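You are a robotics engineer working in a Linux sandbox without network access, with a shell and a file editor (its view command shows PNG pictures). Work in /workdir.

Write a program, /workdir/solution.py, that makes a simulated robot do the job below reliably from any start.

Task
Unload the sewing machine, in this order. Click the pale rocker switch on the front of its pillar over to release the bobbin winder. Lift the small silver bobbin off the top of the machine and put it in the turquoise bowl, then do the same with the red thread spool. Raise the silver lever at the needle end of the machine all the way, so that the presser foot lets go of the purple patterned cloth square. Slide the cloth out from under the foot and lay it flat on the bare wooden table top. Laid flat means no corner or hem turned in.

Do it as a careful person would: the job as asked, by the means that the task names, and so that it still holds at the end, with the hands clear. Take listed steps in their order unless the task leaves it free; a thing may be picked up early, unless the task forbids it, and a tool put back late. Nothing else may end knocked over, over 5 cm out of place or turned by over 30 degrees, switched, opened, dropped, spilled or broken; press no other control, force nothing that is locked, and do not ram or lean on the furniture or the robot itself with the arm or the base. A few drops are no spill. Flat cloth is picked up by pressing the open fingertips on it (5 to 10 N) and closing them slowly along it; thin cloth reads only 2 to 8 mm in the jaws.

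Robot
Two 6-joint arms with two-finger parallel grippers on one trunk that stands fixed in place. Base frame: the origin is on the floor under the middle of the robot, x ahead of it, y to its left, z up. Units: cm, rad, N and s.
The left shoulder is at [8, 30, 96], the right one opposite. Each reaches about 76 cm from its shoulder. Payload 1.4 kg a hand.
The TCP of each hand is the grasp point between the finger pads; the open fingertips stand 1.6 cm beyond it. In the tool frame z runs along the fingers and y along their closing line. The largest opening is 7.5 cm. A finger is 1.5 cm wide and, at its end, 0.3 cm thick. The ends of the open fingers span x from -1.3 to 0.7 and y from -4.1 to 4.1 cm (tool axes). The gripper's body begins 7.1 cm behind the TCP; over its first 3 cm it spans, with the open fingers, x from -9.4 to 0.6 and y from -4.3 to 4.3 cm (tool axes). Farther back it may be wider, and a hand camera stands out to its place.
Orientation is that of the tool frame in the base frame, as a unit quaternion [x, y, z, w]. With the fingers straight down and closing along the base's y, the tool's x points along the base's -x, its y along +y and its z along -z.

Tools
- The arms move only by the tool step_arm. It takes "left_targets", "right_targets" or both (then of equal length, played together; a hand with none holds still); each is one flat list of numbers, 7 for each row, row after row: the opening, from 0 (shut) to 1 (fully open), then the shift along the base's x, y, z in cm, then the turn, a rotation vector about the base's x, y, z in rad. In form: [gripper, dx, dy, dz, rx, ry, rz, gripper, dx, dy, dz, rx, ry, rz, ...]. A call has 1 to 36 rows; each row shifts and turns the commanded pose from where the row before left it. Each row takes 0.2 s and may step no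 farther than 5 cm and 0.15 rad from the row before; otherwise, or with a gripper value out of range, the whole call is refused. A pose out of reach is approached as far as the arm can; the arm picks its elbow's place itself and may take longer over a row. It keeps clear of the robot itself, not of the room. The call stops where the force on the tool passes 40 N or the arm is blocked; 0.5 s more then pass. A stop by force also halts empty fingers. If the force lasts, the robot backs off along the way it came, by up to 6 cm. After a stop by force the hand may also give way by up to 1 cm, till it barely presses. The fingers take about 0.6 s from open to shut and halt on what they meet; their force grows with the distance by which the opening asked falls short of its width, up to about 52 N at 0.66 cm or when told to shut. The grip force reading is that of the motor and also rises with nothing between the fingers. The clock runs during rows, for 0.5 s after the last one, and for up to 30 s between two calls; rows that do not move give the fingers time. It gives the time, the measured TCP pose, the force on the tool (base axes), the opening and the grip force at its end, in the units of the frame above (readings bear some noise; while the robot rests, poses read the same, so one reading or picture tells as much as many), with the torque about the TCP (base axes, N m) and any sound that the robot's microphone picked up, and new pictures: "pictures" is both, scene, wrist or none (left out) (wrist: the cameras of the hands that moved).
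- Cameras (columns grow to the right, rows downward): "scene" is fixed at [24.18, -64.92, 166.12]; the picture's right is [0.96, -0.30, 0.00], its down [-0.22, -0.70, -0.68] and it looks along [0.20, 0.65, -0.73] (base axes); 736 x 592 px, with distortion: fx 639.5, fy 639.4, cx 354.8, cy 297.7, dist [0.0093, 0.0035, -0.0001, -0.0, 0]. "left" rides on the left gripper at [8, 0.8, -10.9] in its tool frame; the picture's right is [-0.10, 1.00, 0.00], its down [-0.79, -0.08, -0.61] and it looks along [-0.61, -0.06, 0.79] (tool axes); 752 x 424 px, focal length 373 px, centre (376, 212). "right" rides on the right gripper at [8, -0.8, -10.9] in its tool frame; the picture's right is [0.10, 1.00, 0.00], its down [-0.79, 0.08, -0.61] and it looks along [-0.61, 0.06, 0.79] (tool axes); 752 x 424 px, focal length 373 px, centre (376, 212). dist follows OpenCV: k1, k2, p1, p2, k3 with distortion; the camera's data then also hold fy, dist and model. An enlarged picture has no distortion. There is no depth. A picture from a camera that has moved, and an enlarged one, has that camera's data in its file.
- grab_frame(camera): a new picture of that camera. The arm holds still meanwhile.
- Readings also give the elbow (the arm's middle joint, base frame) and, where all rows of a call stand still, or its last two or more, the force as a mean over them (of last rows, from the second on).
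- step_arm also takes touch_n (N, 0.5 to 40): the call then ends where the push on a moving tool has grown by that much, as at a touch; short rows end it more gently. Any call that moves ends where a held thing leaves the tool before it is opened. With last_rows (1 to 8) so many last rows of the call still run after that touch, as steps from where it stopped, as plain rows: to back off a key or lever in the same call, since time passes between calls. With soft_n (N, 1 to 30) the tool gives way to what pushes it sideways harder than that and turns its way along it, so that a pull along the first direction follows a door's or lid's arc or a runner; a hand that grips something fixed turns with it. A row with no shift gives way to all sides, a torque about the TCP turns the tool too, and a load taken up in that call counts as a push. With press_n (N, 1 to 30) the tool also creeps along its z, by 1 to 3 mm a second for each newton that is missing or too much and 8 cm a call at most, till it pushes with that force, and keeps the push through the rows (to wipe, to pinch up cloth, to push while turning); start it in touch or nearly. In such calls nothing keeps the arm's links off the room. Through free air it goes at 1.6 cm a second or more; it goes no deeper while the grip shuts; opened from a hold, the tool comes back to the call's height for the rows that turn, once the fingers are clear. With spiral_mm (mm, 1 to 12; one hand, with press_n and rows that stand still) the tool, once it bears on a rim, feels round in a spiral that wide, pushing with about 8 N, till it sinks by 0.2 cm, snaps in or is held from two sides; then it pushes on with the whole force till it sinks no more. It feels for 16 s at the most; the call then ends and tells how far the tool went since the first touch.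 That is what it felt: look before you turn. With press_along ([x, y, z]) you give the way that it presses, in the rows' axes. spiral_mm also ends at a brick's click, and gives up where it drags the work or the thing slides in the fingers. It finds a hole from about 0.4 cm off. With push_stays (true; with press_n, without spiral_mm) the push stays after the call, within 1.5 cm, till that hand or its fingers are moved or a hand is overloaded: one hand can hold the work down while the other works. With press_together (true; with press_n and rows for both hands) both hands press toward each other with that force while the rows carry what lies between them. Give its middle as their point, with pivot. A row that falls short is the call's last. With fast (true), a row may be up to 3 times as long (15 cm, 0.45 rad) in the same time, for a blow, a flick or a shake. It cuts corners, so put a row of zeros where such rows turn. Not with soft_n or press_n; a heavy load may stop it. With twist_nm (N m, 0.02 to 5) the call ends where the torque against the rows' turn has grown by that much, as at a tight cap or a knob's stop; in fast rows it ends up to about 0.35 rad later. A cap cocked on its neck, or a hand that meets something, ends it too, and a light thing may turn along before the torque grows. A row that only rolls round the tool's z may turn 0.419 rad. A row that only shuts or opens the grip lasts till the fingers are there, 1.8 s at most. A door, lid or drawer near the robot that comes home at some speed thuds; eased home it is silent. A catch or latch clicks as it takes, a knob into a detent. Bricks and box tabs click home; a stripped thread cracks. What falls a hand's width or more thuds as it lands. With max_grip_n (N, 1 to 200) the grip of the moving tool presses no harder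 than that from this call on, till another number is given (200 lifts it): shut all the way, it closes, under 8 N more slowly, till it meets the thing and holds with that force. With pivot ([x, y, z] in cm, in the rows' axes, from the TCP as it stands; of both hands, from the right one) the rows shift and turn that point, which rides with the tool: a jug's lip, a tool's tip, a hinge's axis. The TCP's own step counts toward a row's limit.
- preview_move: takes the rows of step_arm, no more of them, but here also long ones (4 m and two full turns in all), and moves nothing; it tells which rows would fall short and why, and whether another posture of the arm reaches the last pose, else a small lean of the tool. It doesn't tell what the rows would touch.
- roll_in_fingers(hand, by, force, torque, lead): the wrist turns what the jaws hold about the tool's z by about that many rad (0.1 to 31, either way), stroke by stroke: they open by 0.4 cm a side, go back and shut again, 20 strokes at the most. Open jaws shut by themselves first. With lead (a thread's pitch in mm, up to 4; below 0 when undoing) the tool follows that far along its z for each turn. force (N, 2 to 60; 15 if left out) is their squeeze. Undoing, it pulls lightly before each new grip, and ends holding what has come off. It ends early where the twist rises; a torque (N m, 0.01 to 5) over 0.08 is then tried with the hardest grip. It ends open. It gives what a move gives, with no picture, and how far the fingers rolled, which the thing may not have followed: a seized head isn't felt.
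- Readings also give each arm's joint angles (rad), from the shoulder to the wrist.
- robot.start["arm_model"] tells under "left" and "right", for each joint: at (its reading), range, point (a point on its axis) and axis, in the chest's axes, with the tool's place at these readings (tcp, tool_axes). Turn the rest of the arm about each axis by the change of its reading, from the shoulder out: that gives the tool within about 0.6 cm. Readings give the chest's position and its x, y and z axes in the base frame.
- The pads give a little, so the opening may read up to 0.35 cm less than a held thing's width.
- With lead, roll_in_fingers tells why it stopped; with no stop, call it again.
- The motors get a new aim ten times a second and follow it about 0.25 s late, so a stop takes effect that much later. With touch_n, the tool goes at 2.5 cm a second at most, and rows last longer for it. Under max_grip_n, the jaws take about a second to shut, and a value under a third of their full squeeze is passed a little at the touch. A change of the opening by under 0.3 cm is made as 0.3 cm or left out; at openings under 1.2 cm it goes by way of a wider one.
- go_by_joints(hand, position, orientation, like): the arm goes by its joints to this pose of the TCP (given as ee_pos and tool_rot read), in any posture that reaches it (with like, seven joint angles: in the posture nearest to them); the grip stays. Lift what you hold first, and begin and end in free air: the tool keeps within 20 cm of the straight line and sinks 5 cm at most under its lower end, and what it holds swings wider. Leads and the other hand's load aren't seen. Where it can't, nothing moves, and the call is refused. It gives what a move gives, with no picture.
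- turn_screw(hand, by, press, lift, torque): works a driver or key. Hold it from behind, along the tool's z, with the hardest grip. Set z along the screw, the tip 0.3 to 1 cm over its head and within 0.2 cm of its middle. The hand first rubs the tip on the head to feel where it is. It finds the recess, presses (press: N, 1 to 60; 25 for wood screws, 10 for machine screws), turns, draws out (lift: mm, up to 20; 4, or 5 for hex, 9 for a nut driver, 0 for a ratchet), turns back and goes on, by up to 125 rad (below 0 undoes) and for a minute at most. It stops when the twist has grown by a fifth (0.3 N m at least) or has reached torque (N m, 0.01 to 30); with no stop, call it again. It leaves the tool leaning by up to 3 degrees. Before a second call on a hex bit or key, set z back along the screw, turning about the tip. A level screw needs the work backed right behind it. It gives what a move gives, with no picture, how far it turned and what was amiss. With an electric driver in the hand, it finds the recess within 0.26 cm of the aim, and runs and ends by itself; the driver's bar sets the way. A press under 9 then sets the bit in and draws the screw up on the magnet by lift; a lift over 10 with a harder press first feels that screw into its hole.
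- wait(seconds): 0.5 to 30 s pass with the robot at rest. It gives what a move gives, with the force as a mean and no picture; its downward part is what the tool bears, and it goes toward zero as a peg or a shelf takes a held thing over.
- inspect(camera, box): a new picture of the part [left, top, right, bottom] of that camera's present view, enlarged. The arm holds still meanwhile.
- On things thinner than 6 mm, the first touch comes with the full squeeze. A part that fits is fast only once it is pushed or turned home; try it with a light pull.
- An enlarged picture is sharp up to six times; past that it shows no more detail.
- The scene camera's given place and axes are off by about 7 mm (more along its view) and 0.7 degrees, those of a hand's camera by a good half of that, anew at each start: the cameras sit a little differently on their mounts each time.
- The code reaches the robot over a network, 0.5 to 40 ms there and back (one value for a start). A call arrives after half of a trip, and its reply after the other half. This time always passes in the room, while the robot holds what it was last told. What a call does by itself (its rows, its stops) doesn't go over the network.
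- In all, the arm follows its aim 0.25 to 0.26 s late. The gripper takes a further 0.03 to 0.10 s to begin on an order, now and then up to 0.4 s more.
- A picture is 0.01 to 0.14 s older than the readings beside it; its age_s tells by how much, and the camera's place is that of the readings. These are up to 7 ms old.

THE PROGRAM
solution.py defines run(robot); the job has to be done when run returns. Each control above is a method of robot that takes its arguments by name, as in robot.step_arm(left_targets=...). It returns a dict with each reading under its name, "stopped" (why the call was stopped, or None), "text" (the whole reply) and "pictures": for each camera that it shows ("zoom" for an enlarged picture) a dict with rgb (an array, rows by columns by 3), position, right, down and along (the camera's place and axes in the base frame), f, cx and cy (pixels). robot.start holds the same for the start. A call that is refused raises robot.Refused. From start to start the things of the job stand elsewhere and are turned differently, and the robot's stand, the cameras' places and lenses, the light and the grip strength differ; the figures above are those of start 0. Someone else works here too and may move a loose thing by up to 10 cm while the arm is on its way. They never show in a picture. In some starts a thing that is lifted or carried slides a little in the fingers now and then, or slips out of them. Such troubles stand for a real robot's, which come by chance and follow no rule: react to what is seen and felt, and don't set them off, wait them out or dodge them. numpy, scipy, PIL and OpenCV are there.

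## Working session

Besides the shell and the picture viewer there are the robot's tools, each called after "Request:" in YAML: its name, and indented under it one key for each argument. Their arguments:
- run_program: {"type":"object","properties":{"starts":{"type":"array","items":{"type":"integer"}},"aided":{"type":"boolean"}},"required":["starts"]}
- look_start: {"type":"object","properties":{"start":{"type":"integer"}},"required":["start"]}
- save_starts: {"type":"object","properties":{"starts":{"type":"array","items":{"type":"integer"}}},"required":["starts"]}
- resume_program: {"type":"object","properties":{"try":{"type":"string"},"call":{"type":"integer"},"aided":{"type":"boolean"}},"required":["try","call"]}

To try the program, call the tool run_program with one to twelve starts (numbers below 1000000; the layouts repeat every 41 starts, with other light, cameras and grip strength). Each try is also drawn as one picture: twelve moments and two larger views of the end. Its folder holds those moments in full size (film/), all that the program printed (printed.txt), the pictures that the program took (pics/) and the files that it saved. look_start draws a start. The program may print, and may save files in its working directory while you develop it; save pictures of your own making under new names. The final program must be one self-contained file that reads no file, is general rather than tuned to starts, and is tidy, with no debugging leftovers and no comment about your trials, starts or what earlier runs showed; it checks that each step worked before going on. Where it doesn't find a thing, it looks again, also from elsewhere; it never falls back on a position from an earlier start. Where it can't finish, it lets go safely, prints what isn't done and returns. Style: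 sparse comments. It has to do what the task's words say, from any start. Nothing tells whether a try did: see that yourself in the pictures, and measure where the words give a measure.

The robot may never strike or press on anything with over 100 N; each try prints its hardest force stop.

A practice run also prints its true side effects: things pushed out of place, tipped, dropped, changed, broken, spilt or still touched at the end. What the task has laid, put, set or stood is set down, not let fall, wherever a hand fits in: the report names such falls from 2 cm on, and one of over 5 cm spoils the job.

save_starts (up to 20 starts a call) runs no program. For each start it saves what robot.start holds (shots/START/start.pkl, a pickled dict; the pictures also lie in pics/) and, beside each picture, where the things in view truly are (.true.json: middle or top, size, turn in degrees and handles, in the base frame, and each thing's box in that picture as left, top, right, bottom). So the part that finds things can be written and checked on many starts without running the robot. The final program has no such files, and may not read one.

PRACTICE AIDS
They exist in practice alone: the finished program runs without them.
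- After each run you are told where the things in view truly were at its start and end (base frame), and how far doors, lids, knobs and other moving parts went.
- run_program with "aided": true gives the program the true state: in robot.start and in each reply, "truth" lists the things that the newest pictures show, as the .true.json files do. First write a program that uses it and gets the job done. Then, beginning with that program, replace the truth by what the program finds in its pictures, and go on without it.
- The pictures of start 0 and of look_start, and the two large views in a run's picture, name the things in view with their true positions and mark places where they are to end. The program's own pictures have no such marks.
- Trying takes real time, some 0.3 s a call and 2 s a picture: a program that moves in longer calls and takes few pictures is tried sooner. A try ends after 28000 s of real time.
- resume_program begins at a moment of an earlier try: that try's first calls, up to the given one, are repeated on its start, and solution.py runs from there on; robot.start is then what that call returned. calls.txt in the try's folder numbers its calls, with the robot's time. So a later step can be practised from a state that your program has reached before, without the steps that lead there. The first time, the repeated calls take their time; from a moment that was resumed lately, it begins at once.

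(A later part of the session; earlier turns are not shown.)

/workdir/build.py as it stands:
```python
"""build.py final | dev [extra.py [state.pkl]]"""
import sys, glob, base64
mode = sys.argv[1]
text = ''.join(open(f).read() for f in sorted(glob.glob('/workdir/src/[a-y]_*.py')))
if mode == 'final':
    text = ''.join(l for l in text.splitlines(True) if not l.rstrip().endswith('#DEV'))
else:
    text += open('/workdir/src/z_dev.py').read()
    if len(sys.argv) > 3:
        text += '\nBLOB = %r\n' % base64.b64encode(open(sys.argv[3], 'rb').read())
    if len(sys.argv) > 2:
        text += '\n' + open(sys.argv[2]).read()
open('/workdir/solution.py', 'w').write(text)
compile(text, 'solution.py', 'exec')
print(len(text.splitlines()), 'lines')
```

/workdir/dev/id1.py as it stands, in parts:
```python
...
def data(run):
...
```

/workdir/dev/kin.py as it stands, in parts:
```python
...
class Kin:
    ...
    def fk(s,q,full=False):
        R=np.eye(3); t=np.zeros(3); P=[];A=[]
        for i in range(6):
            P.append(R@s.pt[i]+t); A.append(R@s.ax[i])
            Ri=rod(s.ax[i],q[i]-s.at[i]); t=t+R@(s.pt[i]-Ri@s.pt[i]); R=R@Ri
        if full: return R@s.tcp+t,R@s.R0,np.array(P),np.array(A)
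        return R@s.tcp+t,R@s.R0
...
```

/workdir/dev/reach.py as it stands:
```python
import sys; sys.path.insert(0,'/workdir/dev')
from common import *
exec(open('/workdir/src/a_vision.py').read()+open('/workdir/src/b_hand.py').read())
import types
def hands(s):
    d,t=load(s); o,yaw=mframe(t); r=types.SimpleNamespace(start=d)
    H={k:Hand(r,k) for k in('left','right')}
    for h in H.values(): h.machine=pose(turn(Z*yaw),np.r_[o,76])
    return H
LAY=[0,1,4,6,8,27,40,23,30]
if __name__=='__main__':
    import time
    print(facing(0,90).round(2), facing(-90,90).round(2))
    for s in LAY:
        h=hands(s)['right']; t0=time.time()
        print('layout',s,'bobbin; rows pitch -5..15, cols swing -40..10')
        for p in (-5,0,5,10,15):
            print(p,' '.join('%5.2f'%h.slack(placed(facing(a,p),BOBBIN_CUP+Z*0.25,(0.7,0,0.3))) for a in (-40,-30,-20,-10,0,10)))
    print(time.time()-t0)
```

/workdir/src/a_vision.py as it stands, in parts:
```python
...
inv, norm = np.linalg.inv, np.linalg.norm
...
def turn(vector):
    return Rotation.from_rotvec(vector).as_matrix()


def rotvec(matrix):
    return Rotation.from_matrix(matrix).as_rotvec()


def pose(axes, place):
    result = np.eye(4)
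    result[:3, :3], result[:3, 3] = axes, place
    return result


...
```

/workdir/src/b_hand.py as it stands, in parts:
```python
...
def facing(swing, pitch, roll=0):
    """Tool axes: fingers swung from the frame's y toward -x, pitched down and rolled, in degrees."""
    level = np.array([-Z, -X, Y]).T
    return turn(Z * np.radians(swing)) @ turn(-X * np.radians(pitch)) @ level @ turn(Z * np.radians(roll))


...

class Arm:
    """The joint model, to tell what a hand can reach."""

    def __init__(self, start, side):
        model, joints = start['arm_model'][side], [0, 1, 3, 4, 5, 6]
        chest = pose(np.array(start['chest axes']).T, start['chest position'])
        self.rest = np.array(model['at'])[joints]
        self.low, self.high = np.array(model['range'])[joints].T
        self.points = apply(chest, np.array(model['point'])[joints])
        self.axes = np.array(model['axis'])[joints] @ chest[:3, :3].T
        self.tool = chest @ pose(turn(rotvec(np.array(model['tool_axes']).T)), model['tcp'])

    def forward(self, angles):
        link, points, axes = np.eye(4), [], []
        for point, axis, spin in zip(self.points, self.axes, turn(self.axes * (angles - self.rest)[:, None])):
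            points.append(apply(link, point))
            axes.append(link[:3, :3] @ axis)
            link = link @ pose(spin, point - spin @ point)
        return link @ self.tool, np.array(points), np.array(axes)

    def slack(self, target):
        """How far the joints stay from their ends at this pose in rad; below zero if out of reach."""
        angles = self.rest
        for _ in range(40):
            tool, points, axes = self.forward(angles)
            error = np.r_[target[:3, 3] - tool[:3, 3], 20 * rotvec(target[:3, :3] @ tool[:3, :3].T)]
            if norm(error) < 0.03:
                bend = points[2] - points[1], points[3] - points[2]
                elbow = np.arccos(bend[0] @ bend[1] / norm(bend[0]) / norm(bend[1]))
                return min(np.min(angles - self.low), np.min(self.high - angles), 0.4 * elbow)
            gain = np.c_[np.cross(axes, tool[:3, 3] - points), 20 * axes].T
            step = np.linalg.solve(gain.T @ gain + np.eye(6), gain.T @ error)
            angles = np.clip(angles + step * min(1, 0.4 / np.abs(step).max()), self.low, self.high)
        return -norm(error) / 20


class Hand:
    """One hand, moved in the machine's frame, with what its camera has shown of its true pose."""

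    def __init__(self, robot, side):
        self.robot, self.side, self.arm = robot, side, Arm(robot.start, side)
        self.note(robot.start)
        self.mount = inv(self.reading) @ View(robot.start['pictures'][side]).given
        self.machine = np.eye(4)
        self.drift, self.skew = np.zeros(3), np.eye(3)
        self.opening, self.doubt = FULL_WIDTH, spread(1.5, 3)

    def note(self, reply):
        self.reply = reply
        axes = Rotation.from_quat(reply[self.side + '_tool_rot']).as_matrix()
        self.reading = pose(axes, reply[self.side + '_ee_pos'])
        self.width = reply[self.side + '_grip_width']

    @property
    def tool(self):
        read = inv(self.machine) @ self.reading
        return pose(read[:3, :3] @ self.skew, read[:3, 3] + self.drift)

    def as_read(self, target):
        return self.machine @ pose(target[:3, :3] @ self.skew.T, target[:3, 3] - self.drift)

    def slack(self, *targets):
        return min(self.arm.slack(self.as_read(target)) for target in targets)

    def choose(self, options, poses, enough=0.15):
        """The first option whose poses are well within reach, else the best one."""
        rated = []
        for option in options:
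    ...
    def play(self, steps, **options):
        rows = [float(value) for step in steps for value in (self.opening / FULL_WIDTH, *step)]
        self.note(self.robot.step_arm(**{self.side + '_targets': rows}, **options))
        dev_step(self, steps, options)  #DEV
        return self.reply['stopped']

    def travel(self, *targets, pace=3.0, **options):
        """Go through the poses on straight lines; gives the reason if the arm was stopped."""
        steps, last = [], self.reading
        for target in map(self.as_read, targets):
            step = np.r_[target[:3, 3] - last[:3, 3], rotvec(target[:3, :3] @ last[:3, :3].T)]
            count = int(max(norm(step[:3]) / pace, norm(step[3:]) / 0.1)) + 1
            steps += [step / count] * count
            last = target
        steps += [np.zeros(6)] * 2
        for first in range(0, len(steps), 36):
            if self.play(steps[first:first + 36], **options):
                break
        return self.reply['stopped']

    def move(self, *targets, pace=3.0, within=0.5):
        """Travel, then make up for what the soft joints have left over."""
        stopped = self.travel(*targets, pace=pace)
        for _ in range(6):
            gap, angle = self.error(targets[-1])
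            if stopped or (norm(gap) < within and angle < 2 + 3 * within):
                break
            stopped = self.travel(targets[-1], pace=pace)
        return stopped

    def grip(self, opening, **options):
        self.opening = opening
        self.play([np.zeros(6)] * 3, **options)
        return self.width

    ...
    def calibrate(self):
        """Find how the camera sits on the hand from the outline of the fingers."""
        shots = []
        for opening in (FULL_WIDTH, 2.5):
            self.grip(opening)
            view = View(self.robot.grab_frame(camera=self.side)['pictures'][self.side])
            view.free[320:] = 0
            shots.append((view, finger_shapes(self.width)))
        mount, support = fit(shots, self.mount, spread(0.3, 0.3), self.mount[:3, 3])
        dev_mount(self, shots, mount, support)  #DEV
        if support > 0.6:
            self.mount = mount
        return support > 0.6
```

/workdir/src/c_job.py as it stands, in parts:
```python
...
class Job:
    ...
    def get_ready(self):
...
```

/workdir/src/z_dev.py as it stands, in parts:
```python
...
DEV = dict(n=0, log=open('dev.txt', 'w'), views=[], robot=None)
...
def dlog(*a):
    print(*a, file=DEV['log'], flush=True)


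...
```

View /workdir/view/a.png

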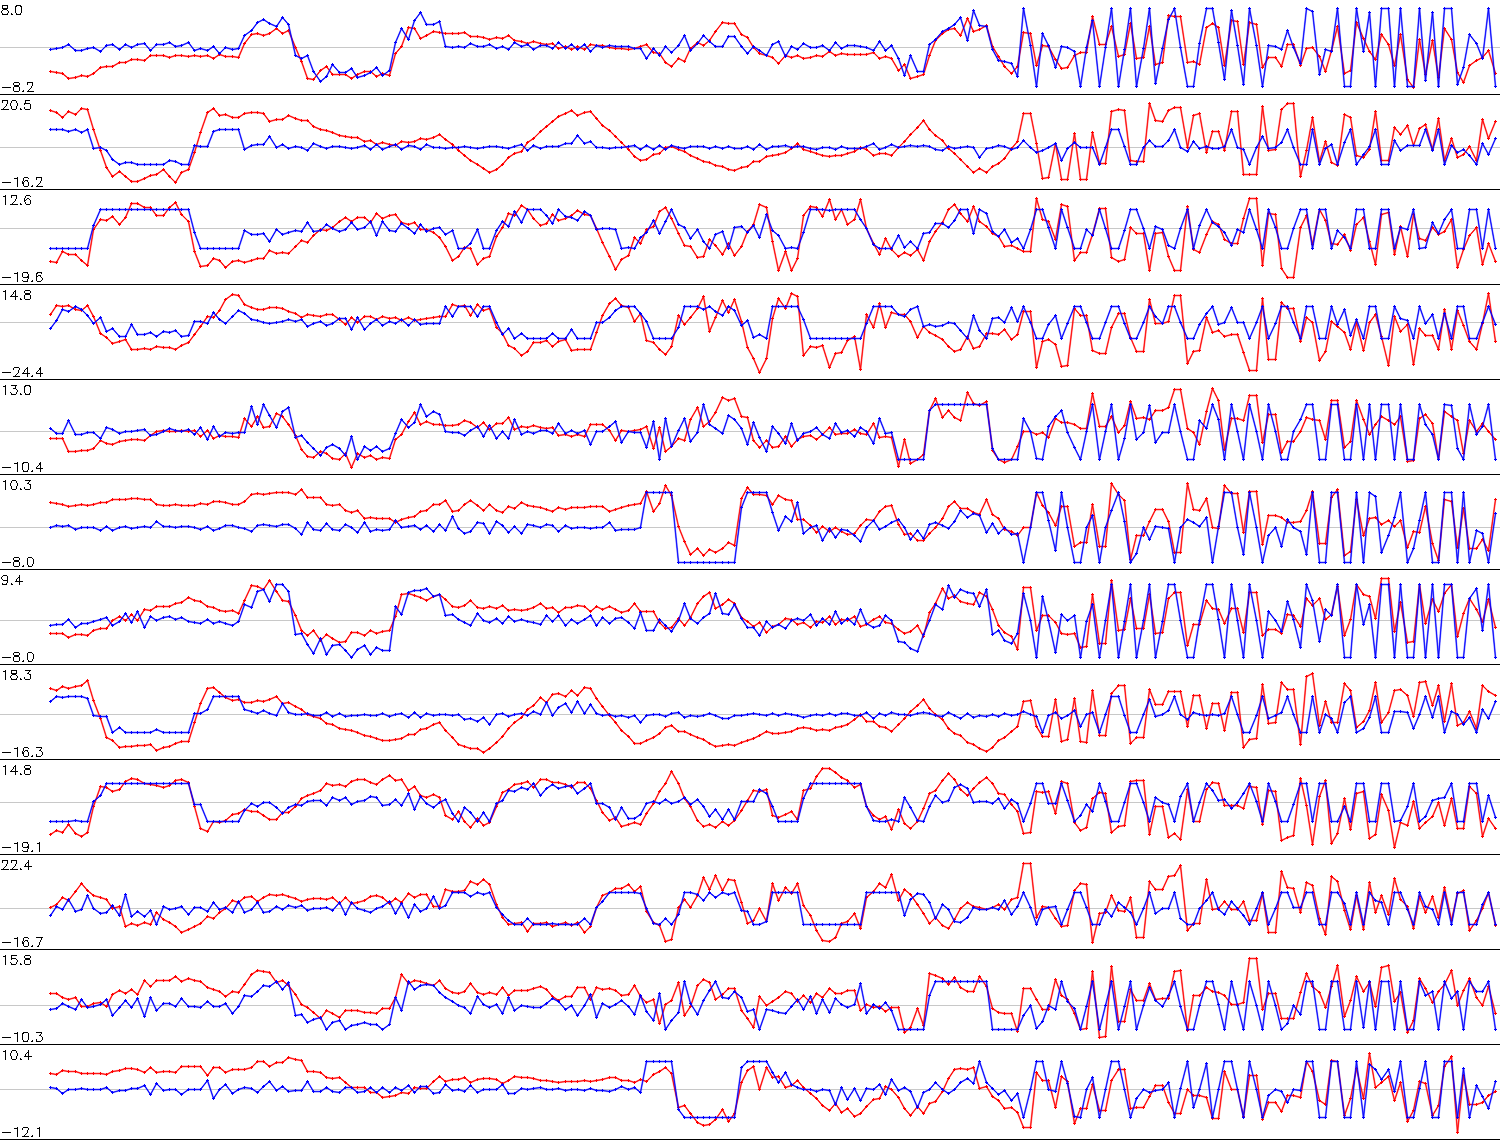

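```bash
cd /workdir; cat > dev/id3.py <<'EOF'
from id1 import *
from scipy.optimize import minimize
for run in ('010_start0','010_start4'):
    D,QC,Q,QR,E=data(run); K=Kin(D['start'],'right')
    Js=[]
    for q in QR:
        p,R,P,A=K.fk(q,True); Js.append(np.cross(A,p-P).T)
    def sim(band,sl):
        st=np.zeros(6); out=[]
        for k in range(1,len(QC)):
            dc=QC[k]-QC[k-1]; dq=QR[k]-QR[k-1]
            ns=np.clip(st+dc,-band,band); pred=st+dc-ns
            out.append(Js[k]@(dq-pred))
            st=np.where(np.abs(dq)>0.006,np.sign(dq)*band,np.clip(st+dc-dq,-band,band))
        return np.array(out)[sl]
    for nm,sl in (('slow',slice(7,160)),('big',slice(162,205)),('low',slice(208,None))):
        r=minimize(lambda b:np.abs(sim(np.abs(b)*1e-3,sl)).mean(),[4,12,8,8,4,5.],method='Powell',options=dict(maxiter=3))
        print(run,nm,'none',sim(np.zeros(6),sl).std(0),'nominal',sim(np.array([3.6,12,8,8,3.5,5])*1e-3,sl).std(0),'fit',np.abs(r.x),sim(np.abs(r.x)*1e-3,sl).std(0))
    e=np.array([np.degrees(rotvec(K.fk(a)[1]@K.fk(b)[1].T)) for a,b in zip(QR,QC)]); print('rot err std',e[7:].std(0))
print(D['log'][-1]['text'])
EOF
python3 dev/id3.py; grep -a -o "stopped in row.*" runs/009_start0/dev.txt
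```

```text
010_start0 slow none [0.05 0.05 0.17] nominal [0.04 0.05 0.11] fit [ 1.88 14.14  9.42 11.27  3.73  5.05] [0.04 0.05 0.1 ]
010_start0 big none [0.19 0.26 0.7 ] nominal [0.06 0.08 0.2 ] fit [ 4.06 14.    6.83  4.35  5.95  7.68] [0.05 0.08 0.17]
010_start0 low none [0.28 0.14 0.41] nominal [0.14 0.08 0.17] fit [4.01 7.64 6.09 8.15 5.48 6.9 ] [0.12 0.08 0.15]
rot err std [0.22 0.66 0.18]
010_start4 slow none [0.06 0.05 0.14] nominal [0.04 0.06 0.09] fit [ 2.15 11.95  7.4   9.5   3.74  5.53] [0.03 0.05 0.08]
010_start4 big none [0.24 0.22 0.48] nominal [0.05 0.06 0.15] fit [3.72 9.78 7.99 8.55 3.37 0.  ] [0.06 0.07 0.12]
010_start4 low none [0.29 0.17 0.47] nominal [0.08 0.08 0.17] fit [3.55 8.76 7.96 8.32 3.77 7.43] [0.08 0.08 0.1 ]
rot err std [0.27 0.47 0.19]
time: 297.9
left_ee_pos: [26.78, 33.91, 106.02]
left_tool_rot: [-0.086, 0.981, 0.017, 0.173]
left_contact_force: [0.5, -0.6, 0.7]
left_mean force: [-0.02, 0.24, 0.21]
left_moment: [0.01, 0.02, -0.03]
left_grip_width: 7.49
left_finger_force: 0.0
left_joint angles: [-0.183, -0.326, 0.0, 1.768, 1.351, 1.571, -0.009]
left_elbow: [-0.31, 28.79, 121.01]
right_ee_pos: [38.94, -8.83, 91.3]
right_tool_rot: [-0.237, 0.902, 0.092, 0.349]
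right_contact_force: [-3.0, -1.5, -0.9]
right_mean force: [-4.41, -1.97, -0.8]
right_moment: [-0.04, 0.06, 0.0]
right_grip_width: 0.0
right_finger_force: 42.6
right_joint angles: [0.585, 0.047, 0.0, 2.185, 0.173, 1.616, 0.052]
right_elbow: [8.68, -28.21, 122.42]
right joints allow a turn about the tool's z of: [2.094, -2.094]
chest position: [0.01, -0.01, 96.01]
chest axes: [[1.0, 0.0, 0.0], [0.0, 1.0, 0.0], [0.0, 0.0, 1.0]]
stopped in row 8 (right hand): the force on the tool changed by as much as was asked; the commanded pose now lies on the row's line, as far along as the tool got
```

```bash
cd /workdir; python3 - <<'EOF'
p='src/b_hand.py'; s=open(p).read()
a=s.index("    def slack(self, target):"); b=s.index("class Hand:")
s=s[:a]+'''    def solve(self, target, angles):
        """The joint angles nearest to a pose, and by how much they miss it."""
        for _ in range(40):
            tool, points, axes = self.forward(angles)
            error = between(tool, target) * [1, 1, 1, 20, 20, 20]
            if norm(error) < 0.005:
                break
            gain = np.c_[np.cross(axes, tool[:3, 3] - points), 20 * axes].T
            step = np.linalg.solve(gain.T @ gain + np.eye(6), gain.T @ error)
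            angles = np.clip(angles + step * min(1, 0.4 / np.abs(step).max()), self.low, self.high)
        return angles, norm(error)

    def slack(self, target):
        """How far the joints stay from their ends at this pose in rad; below zero if out of reach."""
        angles, miss = self.solve(target, self.rest)
        if miss > 0.03:
            return -miss / 20
        upper, lower = np.diff(self.forward(angles)[1][1:4], axis=0)
        elbow = np.arccos(upper @ lower / norm(upper) / norm(lower))
        return min(np.min(angles - self.low), np.min(self.high - angles), 0.4 * elbow)

    def friction(self, place):
        """How far each joint trails its command in rad; at the shoulder that grows with the reach."""
        return np.array([3.3, 0.18 * norm((place - self.points[1])[:2]), 7, 7, 3.3, 4.5]) / 1000


'''+s[b:]
s=s.replace('''class Arm:
    """The joint model, to tell what a hand can reach."""''','''def between(start, end):
    return np.r_[end[:3, 3] - start[:3, 3], rotvec(end[:3, :3] @ start[:3, :3].T)]


def pieces(step, cm, rad):
    return int(max(norm(step[:3]) / cm, norm(step[3:]) / rad)) + 1


class Arm:
    """The joint model, to tell what a hand can reach and to allow for friction."""''')
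s=s.replace('''        self.rest = np.array(model['at'])[joints]''','''        self.rest = np.array(model['at'])[joints]''')
s=s.replace('''        self.note(robot.start)
''','''        self.angles, self.lag = self.arm.rest, np.zeros(6)
        self.note(robot.start)
''')
s=s.replace('''        self.width = reply[self.side + '_grip_width']
''','''        self.width = reply[self.side + '_grip_width']
        self.angles = self.arm.solve(self.reading, np.delete(reply[self.side + '_joint angles'], 2))[0]
''')
a=s.index("    def travel("); b=s.index("    def move(")
s=s[:a]+'''    def travel(self, *targets, pace=3.0, **options):
        """Go through the poses on straight lines, each joint led by its lag; gives the reason for a stop."""
        steps, last, angles, lag = [], self.reading, self.angles, self.lag
        aim = self.arm.forward(angles + lag)[0]
        for target in map(self.as_read, targets):
            way = between(last, target)
            count = pieces(way, pace, 0.1)
            for part in np.arange(1, count + 1)[:, None] / count * way:
                place = last[:3, 3] + part[:3]
                ahead, band = self.arm.solve(pose(turn(part[3:]) @ last[:3, :3], place), angles)[0], self.arm.friction(place)
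                angles, lag = ahead, np.clip(lag + (ahead - angles) * band / 0.0015, -band, band)
                aim, before = self.arm.forward(angles + lag)[0], aim
                step = between(before, aim)
                steps += [step / pieces(step, 4.9, 0.145)] * pieces(step, 4.9, 0.145)
            last = target
        steps += [np.zeros(6)] * 2
        for first in range(0, len(steps), 36):
            if self.play(steps[first:first + 36], **options):
                break
        self.lag = np.clip(lag + angles - self.angles, -band, band)
        dlog('      err', self.error(targets[-1])[0], 'dq', 1e3 * (angles - self.angles).round(4), 'lag', (1e3 * self.lag).round())  #DEV
        return self.reply['stopped']

'''+s[b:]
s=s.replace("if support > 0.6:\n            self.mount = mount\n        return support > 0.6","if support > 0.4:\n            self.mount = mount\n        return support > 0.4")
open(p,'w').write(s)
EOF
cat > dev/x2.py <<'EOF'
def run(robot):
    job = Job(robot)
    h = job.right
    job.get_ready()
    rng = np.random.default_rng(1)
    out = []
    for axes, p in ((facing(-20, 5), [11, -7, 30]), (facing(-15, 45), [-10, -16, 16])):
        h.move(pose(axes, p), within=2)
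        for i in range(10):
            T = pose(axes, p + rng.normal(0, [1.5, 0.4][i % 2], 3)); es = []
            for k in range(4):
                h.travel(T, pace=1.5); es.append(h.error(T)[0])
            out.append(es)
    out = np.array(out)
    for o in (out[:10], out[10:]):
        print('rms', np.sqrt((o ** 2).mean(0)).round(2).tolist())
EOF
python3 build.py dev dev/x2.py
```

```text
820 lines
```

Request:
run_program:
  starts: [1]

```text
start 1: the program ran to its end; ended at 112 s after 91 calls; force stops 0; side effects: none; picture: runs/011_start1/film.png
truly, at the start (base frame, cm): bobbin winder clutch middle [76.9, -22.1, 95.0], turned to 16.0 degrees (shut 0.0, open 16.0); bobbin middle [81.0, -20.2, 101.2], turned -135.0 degrees; turquoise bowl middle [62.4, -30.5, 78.5], turned 69.0 degrees; red thread spool middle [75.7, -14.8, 102.4], turned -135.0 degrees; presser foot lever middle [60.4, 2.1, 90.3], turned to 50.0 degrees (shut 0.0, open 50.0); unsewn pot holder middle [62.3, -3.8, 81.8], its own corners [[52.9, -3.5, 81.9], [61.8, -12.7, 81.8], [71.4, -4.3, 81.8], [62.5, 5.0, 81.8]], 100% lying open; mending table top [47.4, 14.8, 76.0], turned -45.0 degrees; iron heat dial middle [52.0, 28.6, 83.9], turned to 0.0 degrees (shut 0.0, open 270.0); iron middle [50.9, 29.7, 83.6], turned -45.0 degrees; iron cord middle [39.4, 52.8, 80.9]; thread tension knob middle [59.9, -4.5, 94.5], turned to 0.0 degrees (shut 0.0, open 240.0); creased tea towel middle [8.7, 40.8, 77.5], its own corners [[-13.3, 44.4, 77.5], [10.4, 20.7, 77.5], [28.8, 36.6, 77.5], [5.0, 60.4, 77.5]], 100% lying open; table ironing board middle [8.5, 41.0, 76.7], turned -45.0 degrees; presser foot middle [63.4, -1.7, 83.7], slid to 1.2 (shut 0.0, open 1.2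); stitch length knob middle [76.5, -22.5, 89.0], turned to 0.0 degrees (shut 0.0, open 180.0); sewing machine middle [72.1, -11.3, 88.7], turned -45.0 degrees
truly, at the end (base frame, cm): bobbin winder clutch middle [76.9, -22.1, 95.0], turned to 16.0 degrees (shut 0.0, open 16.0); bobbin middle [81.0, -20.2, 101.2], turned -135.0 degrees; turquoise bowl middle [62.4, -30.5, 78.5], turned 69.0 degrees; red thread spool middle [75.7, -14.8, 102.4], turned -135.0 degrees; presser foot lever middle [60.4, 2.1, 90.3], turned to 50.0 degrees (shut 0.0, open 50.0); unsewn pot holder middle [62.3, -3.8, 81.8], its own corners [[52.9, -3.5, 81.9], [61.8, -12.7, 81.8], [71.4, -4.3, 81.8], [62.5, 5.0, 81.8]], 100% lying open; mending table top [47.4, 14.8, 76.0], turned -45.0 degrees; thread tension knob middle [59.9, -4.5, 94.5], turned to 0.0 degrees (shut 0.0, open 240.0); presser foot middle [63.4, -1.7, 83.7], slid to 1.2 (shut 0.0, open 1.2); sewing machine middle [72.1, -11.3, 88.7], turned -45.0 degrees; stitch length knob middle [76.5, -22.5, 89.0], turned to 0.0 degrees (shut 0.0, open 180.0); iron plug middle [41.6, 60.0, 99.0], turned -45.0 degrees; sewing machine flywheel middle [84.5, -23.7, 96.5], turned to -0.0 degrees (shut 0.0, open 360.0); iron cord middle [39.4, 52.8, 80.9]; iron heat dial middle [52.0, 28.6, 83.9], turned to 0.0 degrees (shut 0.0, open 270.0); creased tea towel middle [8.7, 40.8, 77.5], its own corners [[-13.3, 44.4, 77.5], [10.4, 20.7, 77.5], [28.8, 36.6, 77.5], [5.0, 60.4, 77.5]], 100% lying open
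truly, parts that move: bobbin winder clutch turns from 0 (shut) to 16 (open) degrees: 16 at the start, 16 to 16 on the way, 16 at the end; presser foot lever turns from 0 (shut) to 50 (open) degrees: 50 at the start, 50 to 50 on the way, 50 at the end; iron heat dial turns from 0 (shut) to 270 (open) degrees: 0 at the start, 0 to 0 on the way, 0 at the end; thread tension knob turns from 0 (shut) to 240 (open) degrees: 0 at the start, 0 to 0 on the way, 0 at the end; presser foot slides from 0 (shut) to 12 (open) mm: 12 at the start, 12 to 12 on the way, 12 at the end; stitch length knob turns from 0 (shut) to 180 (open) degrees: 0 at the start, 0 to 0 on the way, 0 at the end; sewing machine flywheel turns from 0 (shut) to 360 (open) degrees: -0 at the start, -0 to -0 on the way, -0 at the end; sewing machine crank turns from 0 (shut) to 360 (open) degrees: -0 at the start, -0 to -0 on the way, -0 at the end
rms [[0.14, 0.1, 0.46], [0.06, 0.08, 0.17], [0.08, 0.06, 0.22], [0.06, 0.05, 0.29]]
rms [[0.09, 0.15, 0.29], [0.05, 0.06, 0.1], [0.07, 0.06, 0.12], [0.08, 0.07, 0.13]]
```

```bash
cd /workdir; grep -a "err " runs/011_start1/dev.txt | sed -n 4,64p | cut -c7-130; grep mount runs/011_start1/dev.txt
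```

```text
err [-0.01 -0.04 -0.13] dq [-0.9 -0.3  2.7  0.9 -1.3  5.8] lag [ 2. 12. -4. -6.  2.  4.]
err [-0.07 -0.01 -0.32] dq [ 1.5 -3.3 13.8 -4.7  3.  -4.6] lag [ 3.  9.  7.  2.  3. -0.]
err [ 0.   -0.04 -0.19] dq [-0.2  1.6 -3.  10.  -0.1 -4. ] lag [  3. -11.   4.   3.   3.  -4.]
err [-0.01 -0.02  0.03] dq [ 0.1 -1.7  2.2 -0.8  1.5  2.5] lag [ 3. -1. -4.  6.  3. -2.]
err [ 0.01 -0.05 -0.09] dq [ 0.1 -0.9  0.4  5.9  3.  -3.1] lag [  3. -12.   4.   7.   3.   1.]
err [-0.04 -0.11  0.54] dq [ -0.9 -10.1   3.8  -2.1  -0.8  -0.2] lag [  2. -12.   7.  -7.   3.  -4.]
err [ 0.01  0.05 -0.32] dq [ 0.9  4.6 -1.3  3.1  3.3  5.4] lag [ 1. -8.  6. -4.  3.  1.]
err [0.09 0.04 0.04] dq [-1.   2.8 -0.2 -9.9 -1.4  2.4] lag [ 2. 12.  0. -3.  2.  4.]
err [-0.03  0.07 -0.18] dq [ 0.2  3.7 -1.5  0.  -3.9 -1.3] lag [ 0. 12. -4. -7. -3.  3.]
err [-0.    0.14 -0.11] dq [ 0.7  7.  -7.3 -0.5 -3.5 -0.6] lag [ 3. 12. -7.  6. -0.  2.]
err [ 0.04 -0.07 -0.26] dq [-1.4  0.4  5.5 -1.1 -1.4 -0.3] lag [ 2. 12. -2.  2. -3.  0.]
err [-0.04  0.04  0.02] dq [ 1.   1.7 -7.9 11.   0.9 -0.1] lag [-0. 12. -1.  7. -2. -1.]
err [ 0.03 -0.06  0.01] dq [-1.2 -0.3 -2.6  6.  -0.9  0.1] lag [ 1. 12. -7.  7. -1. -1.]
err [ 0.06 -0.   -0.03] dq [-0.6  2.1 -2.5  0.2  0.8  2.4] lag [-3. 12.  4. -4. -3. -2.]
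err [ 0.03 -0.04  0.15] dq [-1.3 -2.1  2.6 -6.1 -2.6  0.5] lag [-3. 10. -4. -7. -3.  4.]
err [ 0.03 -0.04 -0.03] dq [-0.2 -2.1  6.4 -6.1  1.5 -3. ] lag [-3. -9.  7. -7. -2.  1.]
err [-0.14  0.08  0.41] dq [ 1.3 -2.3 -9.1  8.  -4.4 -1.4] lag [ -2. -12.  -2.   1.  -3.  -4.]
err [-0.28  0.13  0.86] dq [  3.6 -10.3  -6.2   5.3  -2.5   0.5] lag [  3. -12.   1.  -2.   1.  -4.]
err [ 0.13 -0.03  0.23] dq [-1.3 -0.2 -3.4 -2.8  2.8  3.9] lag [  2. -12.  -7.   4.  -1.   2.]
err [-0.07 -0.04 -0.46] dq [ 0.7 -0.3 11.4 -2.5  0.8 -3.9] lag [ -0. -12.   4.  -7.   3.   1.]
err [ 0.   -0.03 -0.37] dq [-0.3  2.9  0.9  6.2  0.9  3. ] lag [ 1. -9.  7. -1.  3. -2.]
err [ 0.19  0.02 -0.73] dq [ -1.9  14.7 -11.1  12.5  -0.4   1.3] lag [-3. 12. -7.  7. -3.  4.]
err [-0.   -0.14  0.05] dq [-1.6 -5.7  7.7 -1.1 -1.3 -2.4] lag [-3.  6.  1.  6. -3.  2.]
err [-0.14  0.1   0.15] dq [  2.3  -3.6   7.3 -11.6   0.4   4.4] lag [ -1. -12.   7.  -7.  -3.  -0.]
err [ 0.09 -0.07  0.36] dq [-2.  -2.7 -2.2 -3.2 -2.  -0.3] lag [  1. -12.   5.  -7.  -3.   4.]
err [-0.14  0.06  0.24] dq [ 3.6 -6.4  6.4 -5.7  6.4 -0.2] lag [  3. -12.   7.  -7.   3.   4.]
err [-0.01 -0.03  0.13] dq [-1.5 -1.3  0.6 -3.1 -5.9 -0.2] lag [  2. -12.   7.  -7.  -3.   4.]
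err [-0.    0.05 -0.03] dq [ -0.9   5.4 -13.7  14.9  -6.7  -1.1] lag [-2. -7. -7.  7. -3.  2.]
err [0.04 0.08 0.05] dq [  1.    4.  -11.7  11.    2.8  -1.1] lag [-2. 12. -7.  7. -1. -2.]
err [ 0.02  0.12 -0.56] dq [ 1.   9.8 -3.5  3.2  0.8  4.6] lag [-2. 12. -7.  7.  2.  0.]
err [-0.09 -0.18  0.03] dq [ -0.8 -13.   24.7 -14.3   0.7  -0. ] lag [-1. -1.  7. -7.  3.  4.]
err [-0.11 -0.09  0.5 ] dq [-1.1 -9.9  6.8 -6.5 -5.7  1.2] lag [ -3. -12.   7.  -7.  -2.   4.]
err [-0.01 -0.02  0.54] dq [ 0.9 -6.3 -3.3  2.   3.9 -2.9] lag [ -2. -12.   4.  -5.   1.   2.]
err [0.01 0.02 0.08] dq [ 1.3 -0.8 -1.9  2.2  5.4  2.8] lag [  3. -11.   5.  -5.   3.  -2.]
err [-0.05  0.05  0.04] dq [ 1.3 -0.1 -1.3  1.  -0.1 -3.4] lag [  3. -11.  -5.   7.   3.   1.]
err [ 0.09 -0.06 -0.12] dq [-2.2  2.4 -3.3  5.8 -2.3 -0.4] lag [ 1. -9. -7.  7.  1. -4.]
err [0.02 0.01 0.02] dq [-1.2  1.5 -1.2 -2.5 -3.   5.5] lag [-3. 10. -7.  4. -3.  1.]
err [ 0.22 -0.18 -0.3 ] dq [-5.5  4.2  0.3  0.6 -8.3 -6.9] lag [-3. 12. -7.  7. -3. -2.]
err [-0.09  0.06 -0.07] dq [ 2.6 -1.6  4.2 -1.1  5.3  1. ] lag [-1. 10. -2.  6.  2. -4.]
err [ 0.09 -0.02  0.04] dq [-0.1 -1.   4.  -7.7  5.7  2.3] lag [ 3. -3.  7. -6.  3.  2.]
err [0.03 0.03 0.24] dq [-0.3  1.  -8.5  4.3 -1.7 -2.9] lag [ 3. -9. -2. -3.  2.  2.]
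err [-0.06  0.1   0.38] dq [  1.2 -11.2   8.7 -12.5  -2.4  -0.6] lag [ 3. -9.  7. -6.  1.  4.]
err [ 0.04  0.1  -0.33] dq [ 0.6  9.4 -1.2 -6.   0.9  1.9] lag [-3.  9. -7. -7. -2. -3.]
err [ 0.03  0.09 -0.13] dq [ 0.7  5.1 -2.1 -2.6  0.9  2.2] lag [-1.  9. -7. -7.  0.  4.]
err [ 0.01  0.01 -0.05] dq [-1.1  1.9 -0.7  0.  -4.5 -4.4] lag [-0.  9. -7. -7. -2.  0.]
err [-0.03  0.08  0.22] dq [ 0.6 -3.1 -2.   1.1 -3.  -1. ] lag [-2.  6. -7. -6. -3. -4.]
err [-0.17  0.12  0.12] dq [ 5.7 -4.5  4.7 -6.5  5.5  3.6] lag [ 3. -9. -2.  1.  3.  4.]
err [-0.04  0.06  0.11] dq [ 2.1 -4.1  4.7 -7.   2.6  0.5] lag [ 3. -9.  7. -7.  3.  4.]
err [ 0.02 -0.03  0.18] dq [ 0.1 -1.3 -7.2 10.9  2.3  0.8] lag [ 3. -9. -0.  4.  3.  4.]
err [0.18 0.01 0.2 ] dq [-3.9 -0.8 -5.1  2.8 -4.6 -7.1] lag [-1. -9. -7.  7. -1. -3.]
err [-0.02 -0.11 -0.23] dq [-2.7  3.5  1.2  2.3 -5.1  0.9] lag [-3. -5.  7. -5. -3. -4.]
err [0.06 0.05 0.  ] dq [-0.7  1.5 -1.3 -1.9 -0.9 -0.8] lag [-3.  8.  6.  4. -3. -1.]
err [-0.02 -0.1  -0.14] dq [-0.1  0.8  1.9  2.1  1.4 -1.4] lag [-3.  8.  1. -2. -2. -4.]
err [0.04 0.04 0.01] dq [ 0.4  0.4 -0.3 -2.2  2.3  1.1] lag [-3.  8.  7.  5.  3. -3.]
err [ 0.02  0.04 -0.28] dq [ 0.9  9.1 -5.5  3.5  2.2 -0.4] lag [ 3.  9. -7.  7.  3.  4.]
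err [ 0.03  0.05 -0.01] dq [ 0.1  2.4 -3.3  1.3  0.5  1.8] lag [ 3.  9. -7.  7.  3.  4.]
err [0.03 0.01 0.02] dq [-0.4  0.8 -2.3  2.   0.2  1.4] lag [ 3.  9. -7.  7.  3.  4.]
err [0.04 0.01 0.06] dq [-0.4 -0.7 -0.8  0.2 -1.2 -7.3] lag [ 2.  8. -7.  7.  2. -3.]
err [ 0.01 -0.3   0.36] dq [ -4.5 -16.7  11.9  -0.4  -4.3  -5.6] lag [-3. -8.  7. -7. -3. -4.]
err [ 0.   -0.01 -0.16] dq [-1.2  5.  -2.8  3.1 -4.4 -4.4] lag [-3. -3.  4. -4. -3. -4.]
err [ 0.02 -0.01 -0.14] dq [-0.7  4.2 -2.3  2.4 -0.2  0.8] lag [-3.  8. -7.  7. -3. -4.]
  mount v3 q 0.57 [ 0.04  0.28 -0.16] [-0.08 -0.04 -0.06]
```

```bash
cd /workdir; python3 - <<'EOF'
p='src/b_hand.py'; s=open(p).read()
s=s.replace("np.clip(lag + (ahead - angles) * band / 0.0015, -band, band)","np.clip(0.4 * lag + (ahead - angles) * band / 0.001, -band, band)")
a=s.index("    def move("); b=s.index("    def grip(")
s=s[:a]+'''    def move(self, *targets, pace=3.0, within=0.6):
        """Travel, then make up for what the soft joints have left over."""
        stopped = self.travel(*targets, pace=pace) if norm(self.error(targets[-1])[0]) > 0.6 or within > 0.5 else None
        for _ in range(5):
            gap, angle = self.error(targets[-1])
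            if stopped or (norm(gap) < within and angle < 4):
                break
            if norm(gap) > 1 or angle > 4:
                stopped = self.travel(targets[-1], pace=pace)
                continue
            trimmed = self.trimmed(gap)
            if norm(self.error(trimmed)[0]) < 0.7 * within:
                break
            stopped = self.travel(trimmed)
        return stopped

    def trimmed(self, gap):
        """The pose shifted by about that much with the light joints, since the shoulder sticks and slips."""
        tool, points, axes = self.arm.forward(self.angles)
        gain = np.cross(axes, tool[:3, 3] - points).T
        change = np.linalg.solve(gain.T @ gain + np.diag([20, 1e4, 18, 3, 4, 20]) ** 2, gain.T @ self.machine[:3, :3] @ gap)
        return self.placing(self.arm.forward(self.angles + change)[0])

'''+s[b:]
s=s.replace('''    @property
    def tool(self):
        read = inv(self.machine) @ self.reading
''','''    @property
    def tool(self):
        return self.placing(self.reading)

    def placing(self, reading):
        read = inv(self.machine) @ reading
''')
open(p,'w').write(s)
EOF
cat > dev/x2.py <<'EOF'
def run(robot):
    job = Job(robot)
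    h = job.right
    job.get_ready()
    rng = np.random.default_rng(1)
    out = []
    for axes, p in ((facing(-25, 0), [11, -5, 30]), (facing(-15, 45), [-10, -16, 16])):
        h.move(pose(axes, p), within=2)
        for i in range(10):
            T = pose(axes, p + rng.normal(0, [1.2, 0.4][i % 2], 3)); es = []
            h.travel(T, pace=1.5); es.append(h.error(T)[0])
            for k in range(3):
                h.travel(h.trimmed(h.error(T)[0])); es.append(h.error(T)[0])
            out.append(es); dlog('ANGLE', h.error(T))
    out = np.array(out)
    for o in (out[:10], out[10:]):
        print('rms', np.sqrt((o ** 2).mean(0)).round(2).tolist())
EOF
python3 build.py dev dev/x2.py
```

```text
837 lines
```

Request:
run_program:
  starts: [1]

```text
start 1: the program ran to its end; ended at 111 s after 91 calls; force stops 0; side effects: none; picture: runs/012_start1/film.png
truly, at the start (base frame, cm): bobbin winder clutch middle [76.9, -22.1, 95.0], turned to 16.0 degrees (shut 0.0, open 16.0); bobbin middle [81.0, -20.2, 101.2], turned -135.0 degrees; turquoise bowl middle [62.4, -30.5, 78.5], turned 69.0 degrees; red thread spool middle [75.7, -14.8, 102.4], turned -135.0 degrees; presser foot lever middle [60.4, 2.1, 90.3], turned to 50.0 degrees (shut 0.0, open 50.0); unsewn pot holder middle [62.3, -3.8, 81.8], its own corners [[52.9, -3.5, 81.9], [61.8, -12.7, 81.8], [71.4, -4.3, 81.8], [62.5, 5.0, 81.8]], 100% lying open; mending table top [47.4, 14.8, 76.0], turned -45.0 degrees; iron heat dial middle [52.0, 28.6, 83.9], turned to 0.0 degrees (shut 0.0, open 270.0); iron middle [50.9, 29.7, 83.6], turned -45.0 degrees; iron cord middle [39.4, 52.8, 80.9]; thread tension knob middle [59.9, -4.5, 94.5], turned to 0.0 degrees (shut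 0.0, open 240.0); creased tea towel middle [8.7, 40.8, 77.5], its own corners [[-13.3, 44.4, 77.5], [10.4, 20.7, 77.5], [28.8, 36.6, 77.5], [5.0, 60.4, 77.5]], 100% lying open; table ironing board middle [8.5, 41.0, 76.7], turned -45.0 degrees; presser foot middle [63.4, -1.7, 83.7], slid to 1.2 (shut 0.0, open 1.2); stitch length knob middle [76.5, -22.5, 89.0], turned to 0.0 degrees (shut 0.0, open 180.0); sewing machine middle [72.1, -11.3, 88.7], turned -45.0 degrees
truly, at the end (base frame, cm): bobbin winder clutch middle [76.9, -22.1, 95.0], turned to 16.0 degrees (shut 0.0, open 16.0); bobbin middle [81.0, -20.2, 101.2], turned -135.0 degrees; turquoise bowl middle [62.4, -30.5, 78.5], turned 69.0 degrees; red thread spool middle [75.7, -14.8, 102.4], turned -135.0 degrees; presser foot lever middle [60.4, 2.1, 90.3], turned to 50.0 degrees (shut 0.0, open 50.0); unsewn pot holder middle [62.3, -3.8, 81.8], its own corners [[52.9, -3.5, 81.9], [61.8, -12.7, 81.8], [71.4, -4.3, 81.8], [62.5, 5.0, 81.8]], 100% lying open; mending table top [47.4, 14.8, 76.0], turned -45.0 degrees; thread tension knob middle [59.9, -4.5, 94.5], turned to 0.0 degrees (shut 0.0, open 240.0); presser foot middle [63.4, -1.7, 83.7], slid to 1.2 (shut 0.0, open 1.2); sewing machine middle [72.1, -11.3, 88.7], turned -45.0 degrees; stitch length knob middle [76.5, -22.5, 89.0], turned to 0.0 degrees (shut 0.0, open 180.0); iron plug middle [41.6, 60.0, 99.0], turned -45.0 degrees; sewing machine flywheel middle [84.5, -23.7, 96.5], turned to -0.0 degrees (shut 0.0, open 360.0); iron cord middle [39.4, 52.8, 80.9]; iron heat dial middle [52.0, 28.6, 83.9], turned to 0.0 degrees (shut 0.0, open 270.0); creased tea towel middle [8.7, 40.8, 77.5], its own corners [[-13.3, 44.4, 77.5],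 [10.4, 20.7, 77.5], [28.8, 36.6, 77.5], [5.0, 60.4, 77.5]], 100% lying open
truly, parts that move: bobbin winder clutch turns from 0 (shut) to 16 (open) degrees: 16 at the start, 16 to 16 on the way, 16 at the end; presser foot lever turns from 0 (shut) to 50 (open) degrees: 50 at the start, 50 to 50 on the way, 50 at the end; iron heat dial turns from 0 (shut) to 270 (open) degrees: 0 at the start, 0 to 0 on the way, 0 at the end; thread tension knob turns from 0 (shut) to 240 (open) degrees: 0 at the start, 0 to 0 on the way, 0 at the end; presser foot slides from 0 (shut) to 12 (open) mm: 12 at the start, 12 to 12 on the way, 12 at the end; stitch length knob turns from 0 (shut) to 180 (open) degrees: 0 at the start, 0 to 0 on the way, 0 at the end; sewing machine flywheel turns from 0 (shut) to 360 (open) degrees: -0 at the start, -0 to -0 on the way, -0 at the end; sewing machine crank turns from 0 (shut) to 360 (open) degrees: -0 at the start, -0 to -0 on the way, -0 at the end
rms [[0.18, 0.14, 0.78], [0.12, 0.17, 0.15], [0.06, 0.14, 0.09], [0.1, 0.09, 0.11]]
rms [[0.12, 0.19, 0.41], [0.06, 0.08, 0.27], [0.1, 0.14, 0.11], [0.07, 0.13, 0.11]]
```

```bash
cd /workdir; grep -a -E "err |ANGLE" runs/012_start1/dev.txt | sed -n 4,60p | cut -c1-130 | awk 'NR==1 || (NR-2)%5==0 || (NR-2)%5==3|| (NR-2)%5==4'
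```

```text
      err [ 0.06 -0.25 -0.43] dq [-1.9 -6.  16.1  2.8  4.6 -2.6] lag [ 1.  6.  7. -4.  3.  2.]
      err [-0.11 -0.07 -0.38] dq [ 2.4 -6.9 16.5  2.7  8.9  0.4] lag [ 3.  6.  7.  7.  3. -4.]
      err [ 0.03 -0.02  0.07] dq [-0.9 -0.9  4.  -8.7 -1.6  0.2] lag [-3. -2.  2. -7. -3. -1.]
ANGLE (array([ 0.02, -0.04,  0.08]), np.float64(0.9966622113337825))
      err [ 0.07 -0.25  1.  ] dq [ -3.6 -14.8  -1.6   4.2  -1.4   2.3] lag [ -0. -12.   5.  -3.   2.  -2.]
      err [ 0.06 -0.02 -0.03] dq [-0.4  0.8 -1.   0.8  1.5 -0.5] lag [-3. -2.  0.  7. -2.  1.]
ANGLE (array([ 0.01, -0.12, -0.01]), np.float64(2.5617846145563186))
      err [-0.16  0.2  -0.38] dq [ 5.7  3.7  3.3 -1.4  9.2 -1.4] lag [ 3. -9. -4.  6.  3.  3.]
      err [ 0.2  -0.17  0.16] dq [-4.  -1.1 -3.6  3.9 -1.4 -0.8] lag [-1. -2.  1. -3.  2.  0.]
ANGLE (array([ 0.23, -0.12,  0.15]), np.float64(1.0027679242332959))
      err [ 0.32 -0.14 -0.31] dq [-6.2  8.9 -8.7  5.2 -6.9 -0.1] lag [-3. 12. -7. -2. -3.  4.]
      err [-0.04  0.04 -0.02] dq [ 1.5  0.1 -0.   0.4  3.  -0. ] lag [ 3.  1.  4. -1.  3.  1.]
ANGLE (array([-0.03,  0.06, -0.02]), np.float64(1.4657368990146171))
      err [-0.26  0.11  0.32] dq [ 1.7 -4.9  2.9 -5.6 -8.9  0.2] lag [  3. -12.   7.  -7.  -3.   4.]
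      err [ 0.12 -0.05  0.11] dq [-1.   0.  -1.  -3.1  3.8  2.2] lag [ 1. -1.  2. -0.  1.  2.]
ANGLE (array([ 0.12, -0.04,  0.11]), np.float64(1.2912737963998486))
      err [ 0.13  0.13 -0.84] dq [ 0.4 15.1 -6.7  5.2  2.4  1.6] lag [-3. 12. -7.  7.  3. -3.]
      err [ 0.04 -0.1   0.12] dq [-1.8 -2.9 -0.9  5.3 -2.  -2. ] lag [ 2. -2.  6. -2.  1. -3.]
ANGLE (array([0.11, 0.01, 0.09]), np.float64(2.323995406597417))
      err [-0.17  0.02  0.96] dq [  1.6 -12.   -0.6  -5.   -1.7   0.2] lag [ -0. -12.   6.  -7.  -3.   4.]
      err [-0.02  0.03 -0.08] dq [ 1.   0.4 -0.4  3.   2.5  0.5] lag [-2. -2. -4. -4. -1.  1.]
ANGLE (array([-0.06, -0.06, -0.06]), np.float64(2.635044006098182))
      err [ 0.    0.18 -1.28] dq [ 3.8 13.6  4.3  5.7 10.3  1.7] lag [ 3. 12. -3.  7.  3. -3.]
      err [-0.01  0.02 -0.01] dq [ 0.5 -0.1  1.6 -2.6  1.3 -0.3] lag [ 3. -0.  7. -7.  3. -1.]
ANGLE (array([ 0.05,  0.11, -0.04]), np.float64(2.7607762507995344))
      err [-0.2  -0.01  1.15] dq [  1.  -15.9  -2.5  -0.1  -5.3  -2.7] lag [ -2. -12.   5.  -7.  -3.   2.]
      err [ 0.13 -0.05  0.22] dq [-2.9  0.3 -4.5 -1.2 -3.5  1.2] lag [-3. -2.  3.  3. -3.  2.]
ANGLE (array([ 0.07, -0.17,  0.24]), np.float64(2.6625858609894895))
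      err [ 0.15  0.03 -0.03] dq [-0.4  5.7 -9.5  4.1  4.7  3.5] lag [-3. 12. -7.  7.  3. -1.]
      err [-0.08  0.06 -0.09] dq [ 1.2  0.6  0.9  0.2 -0.9  0.4] lag [ 3.  1.  4. -7.  2.  0.]
ANGLE (array([-0.06,  0.09, -0.09]), np.float64(1.156755400646989))
      err [-0.01  0.02 -0.03] dq [ 0.6  0.   1.8 -3.1  0.9  0.9] lag [ 3. -9.  7.  4.  3. -4.]
      err [ 0.01 -0.05 -0.16] dq [ 2.2  0.   5.7 -5.7  8.7 -0.3] lag [ 3.  1.  7. -7.  3. -1.]
      err [0.08 0.19 0.28] dq [ -0.8   1.4 -10.9   4.6  -3.9   3.9] lag [ 3.  2. -4. -2. -1.  3.]
ANGLE (array([0.11, 0.26, 0.17]), np.float64(1.2536427004191164))
```

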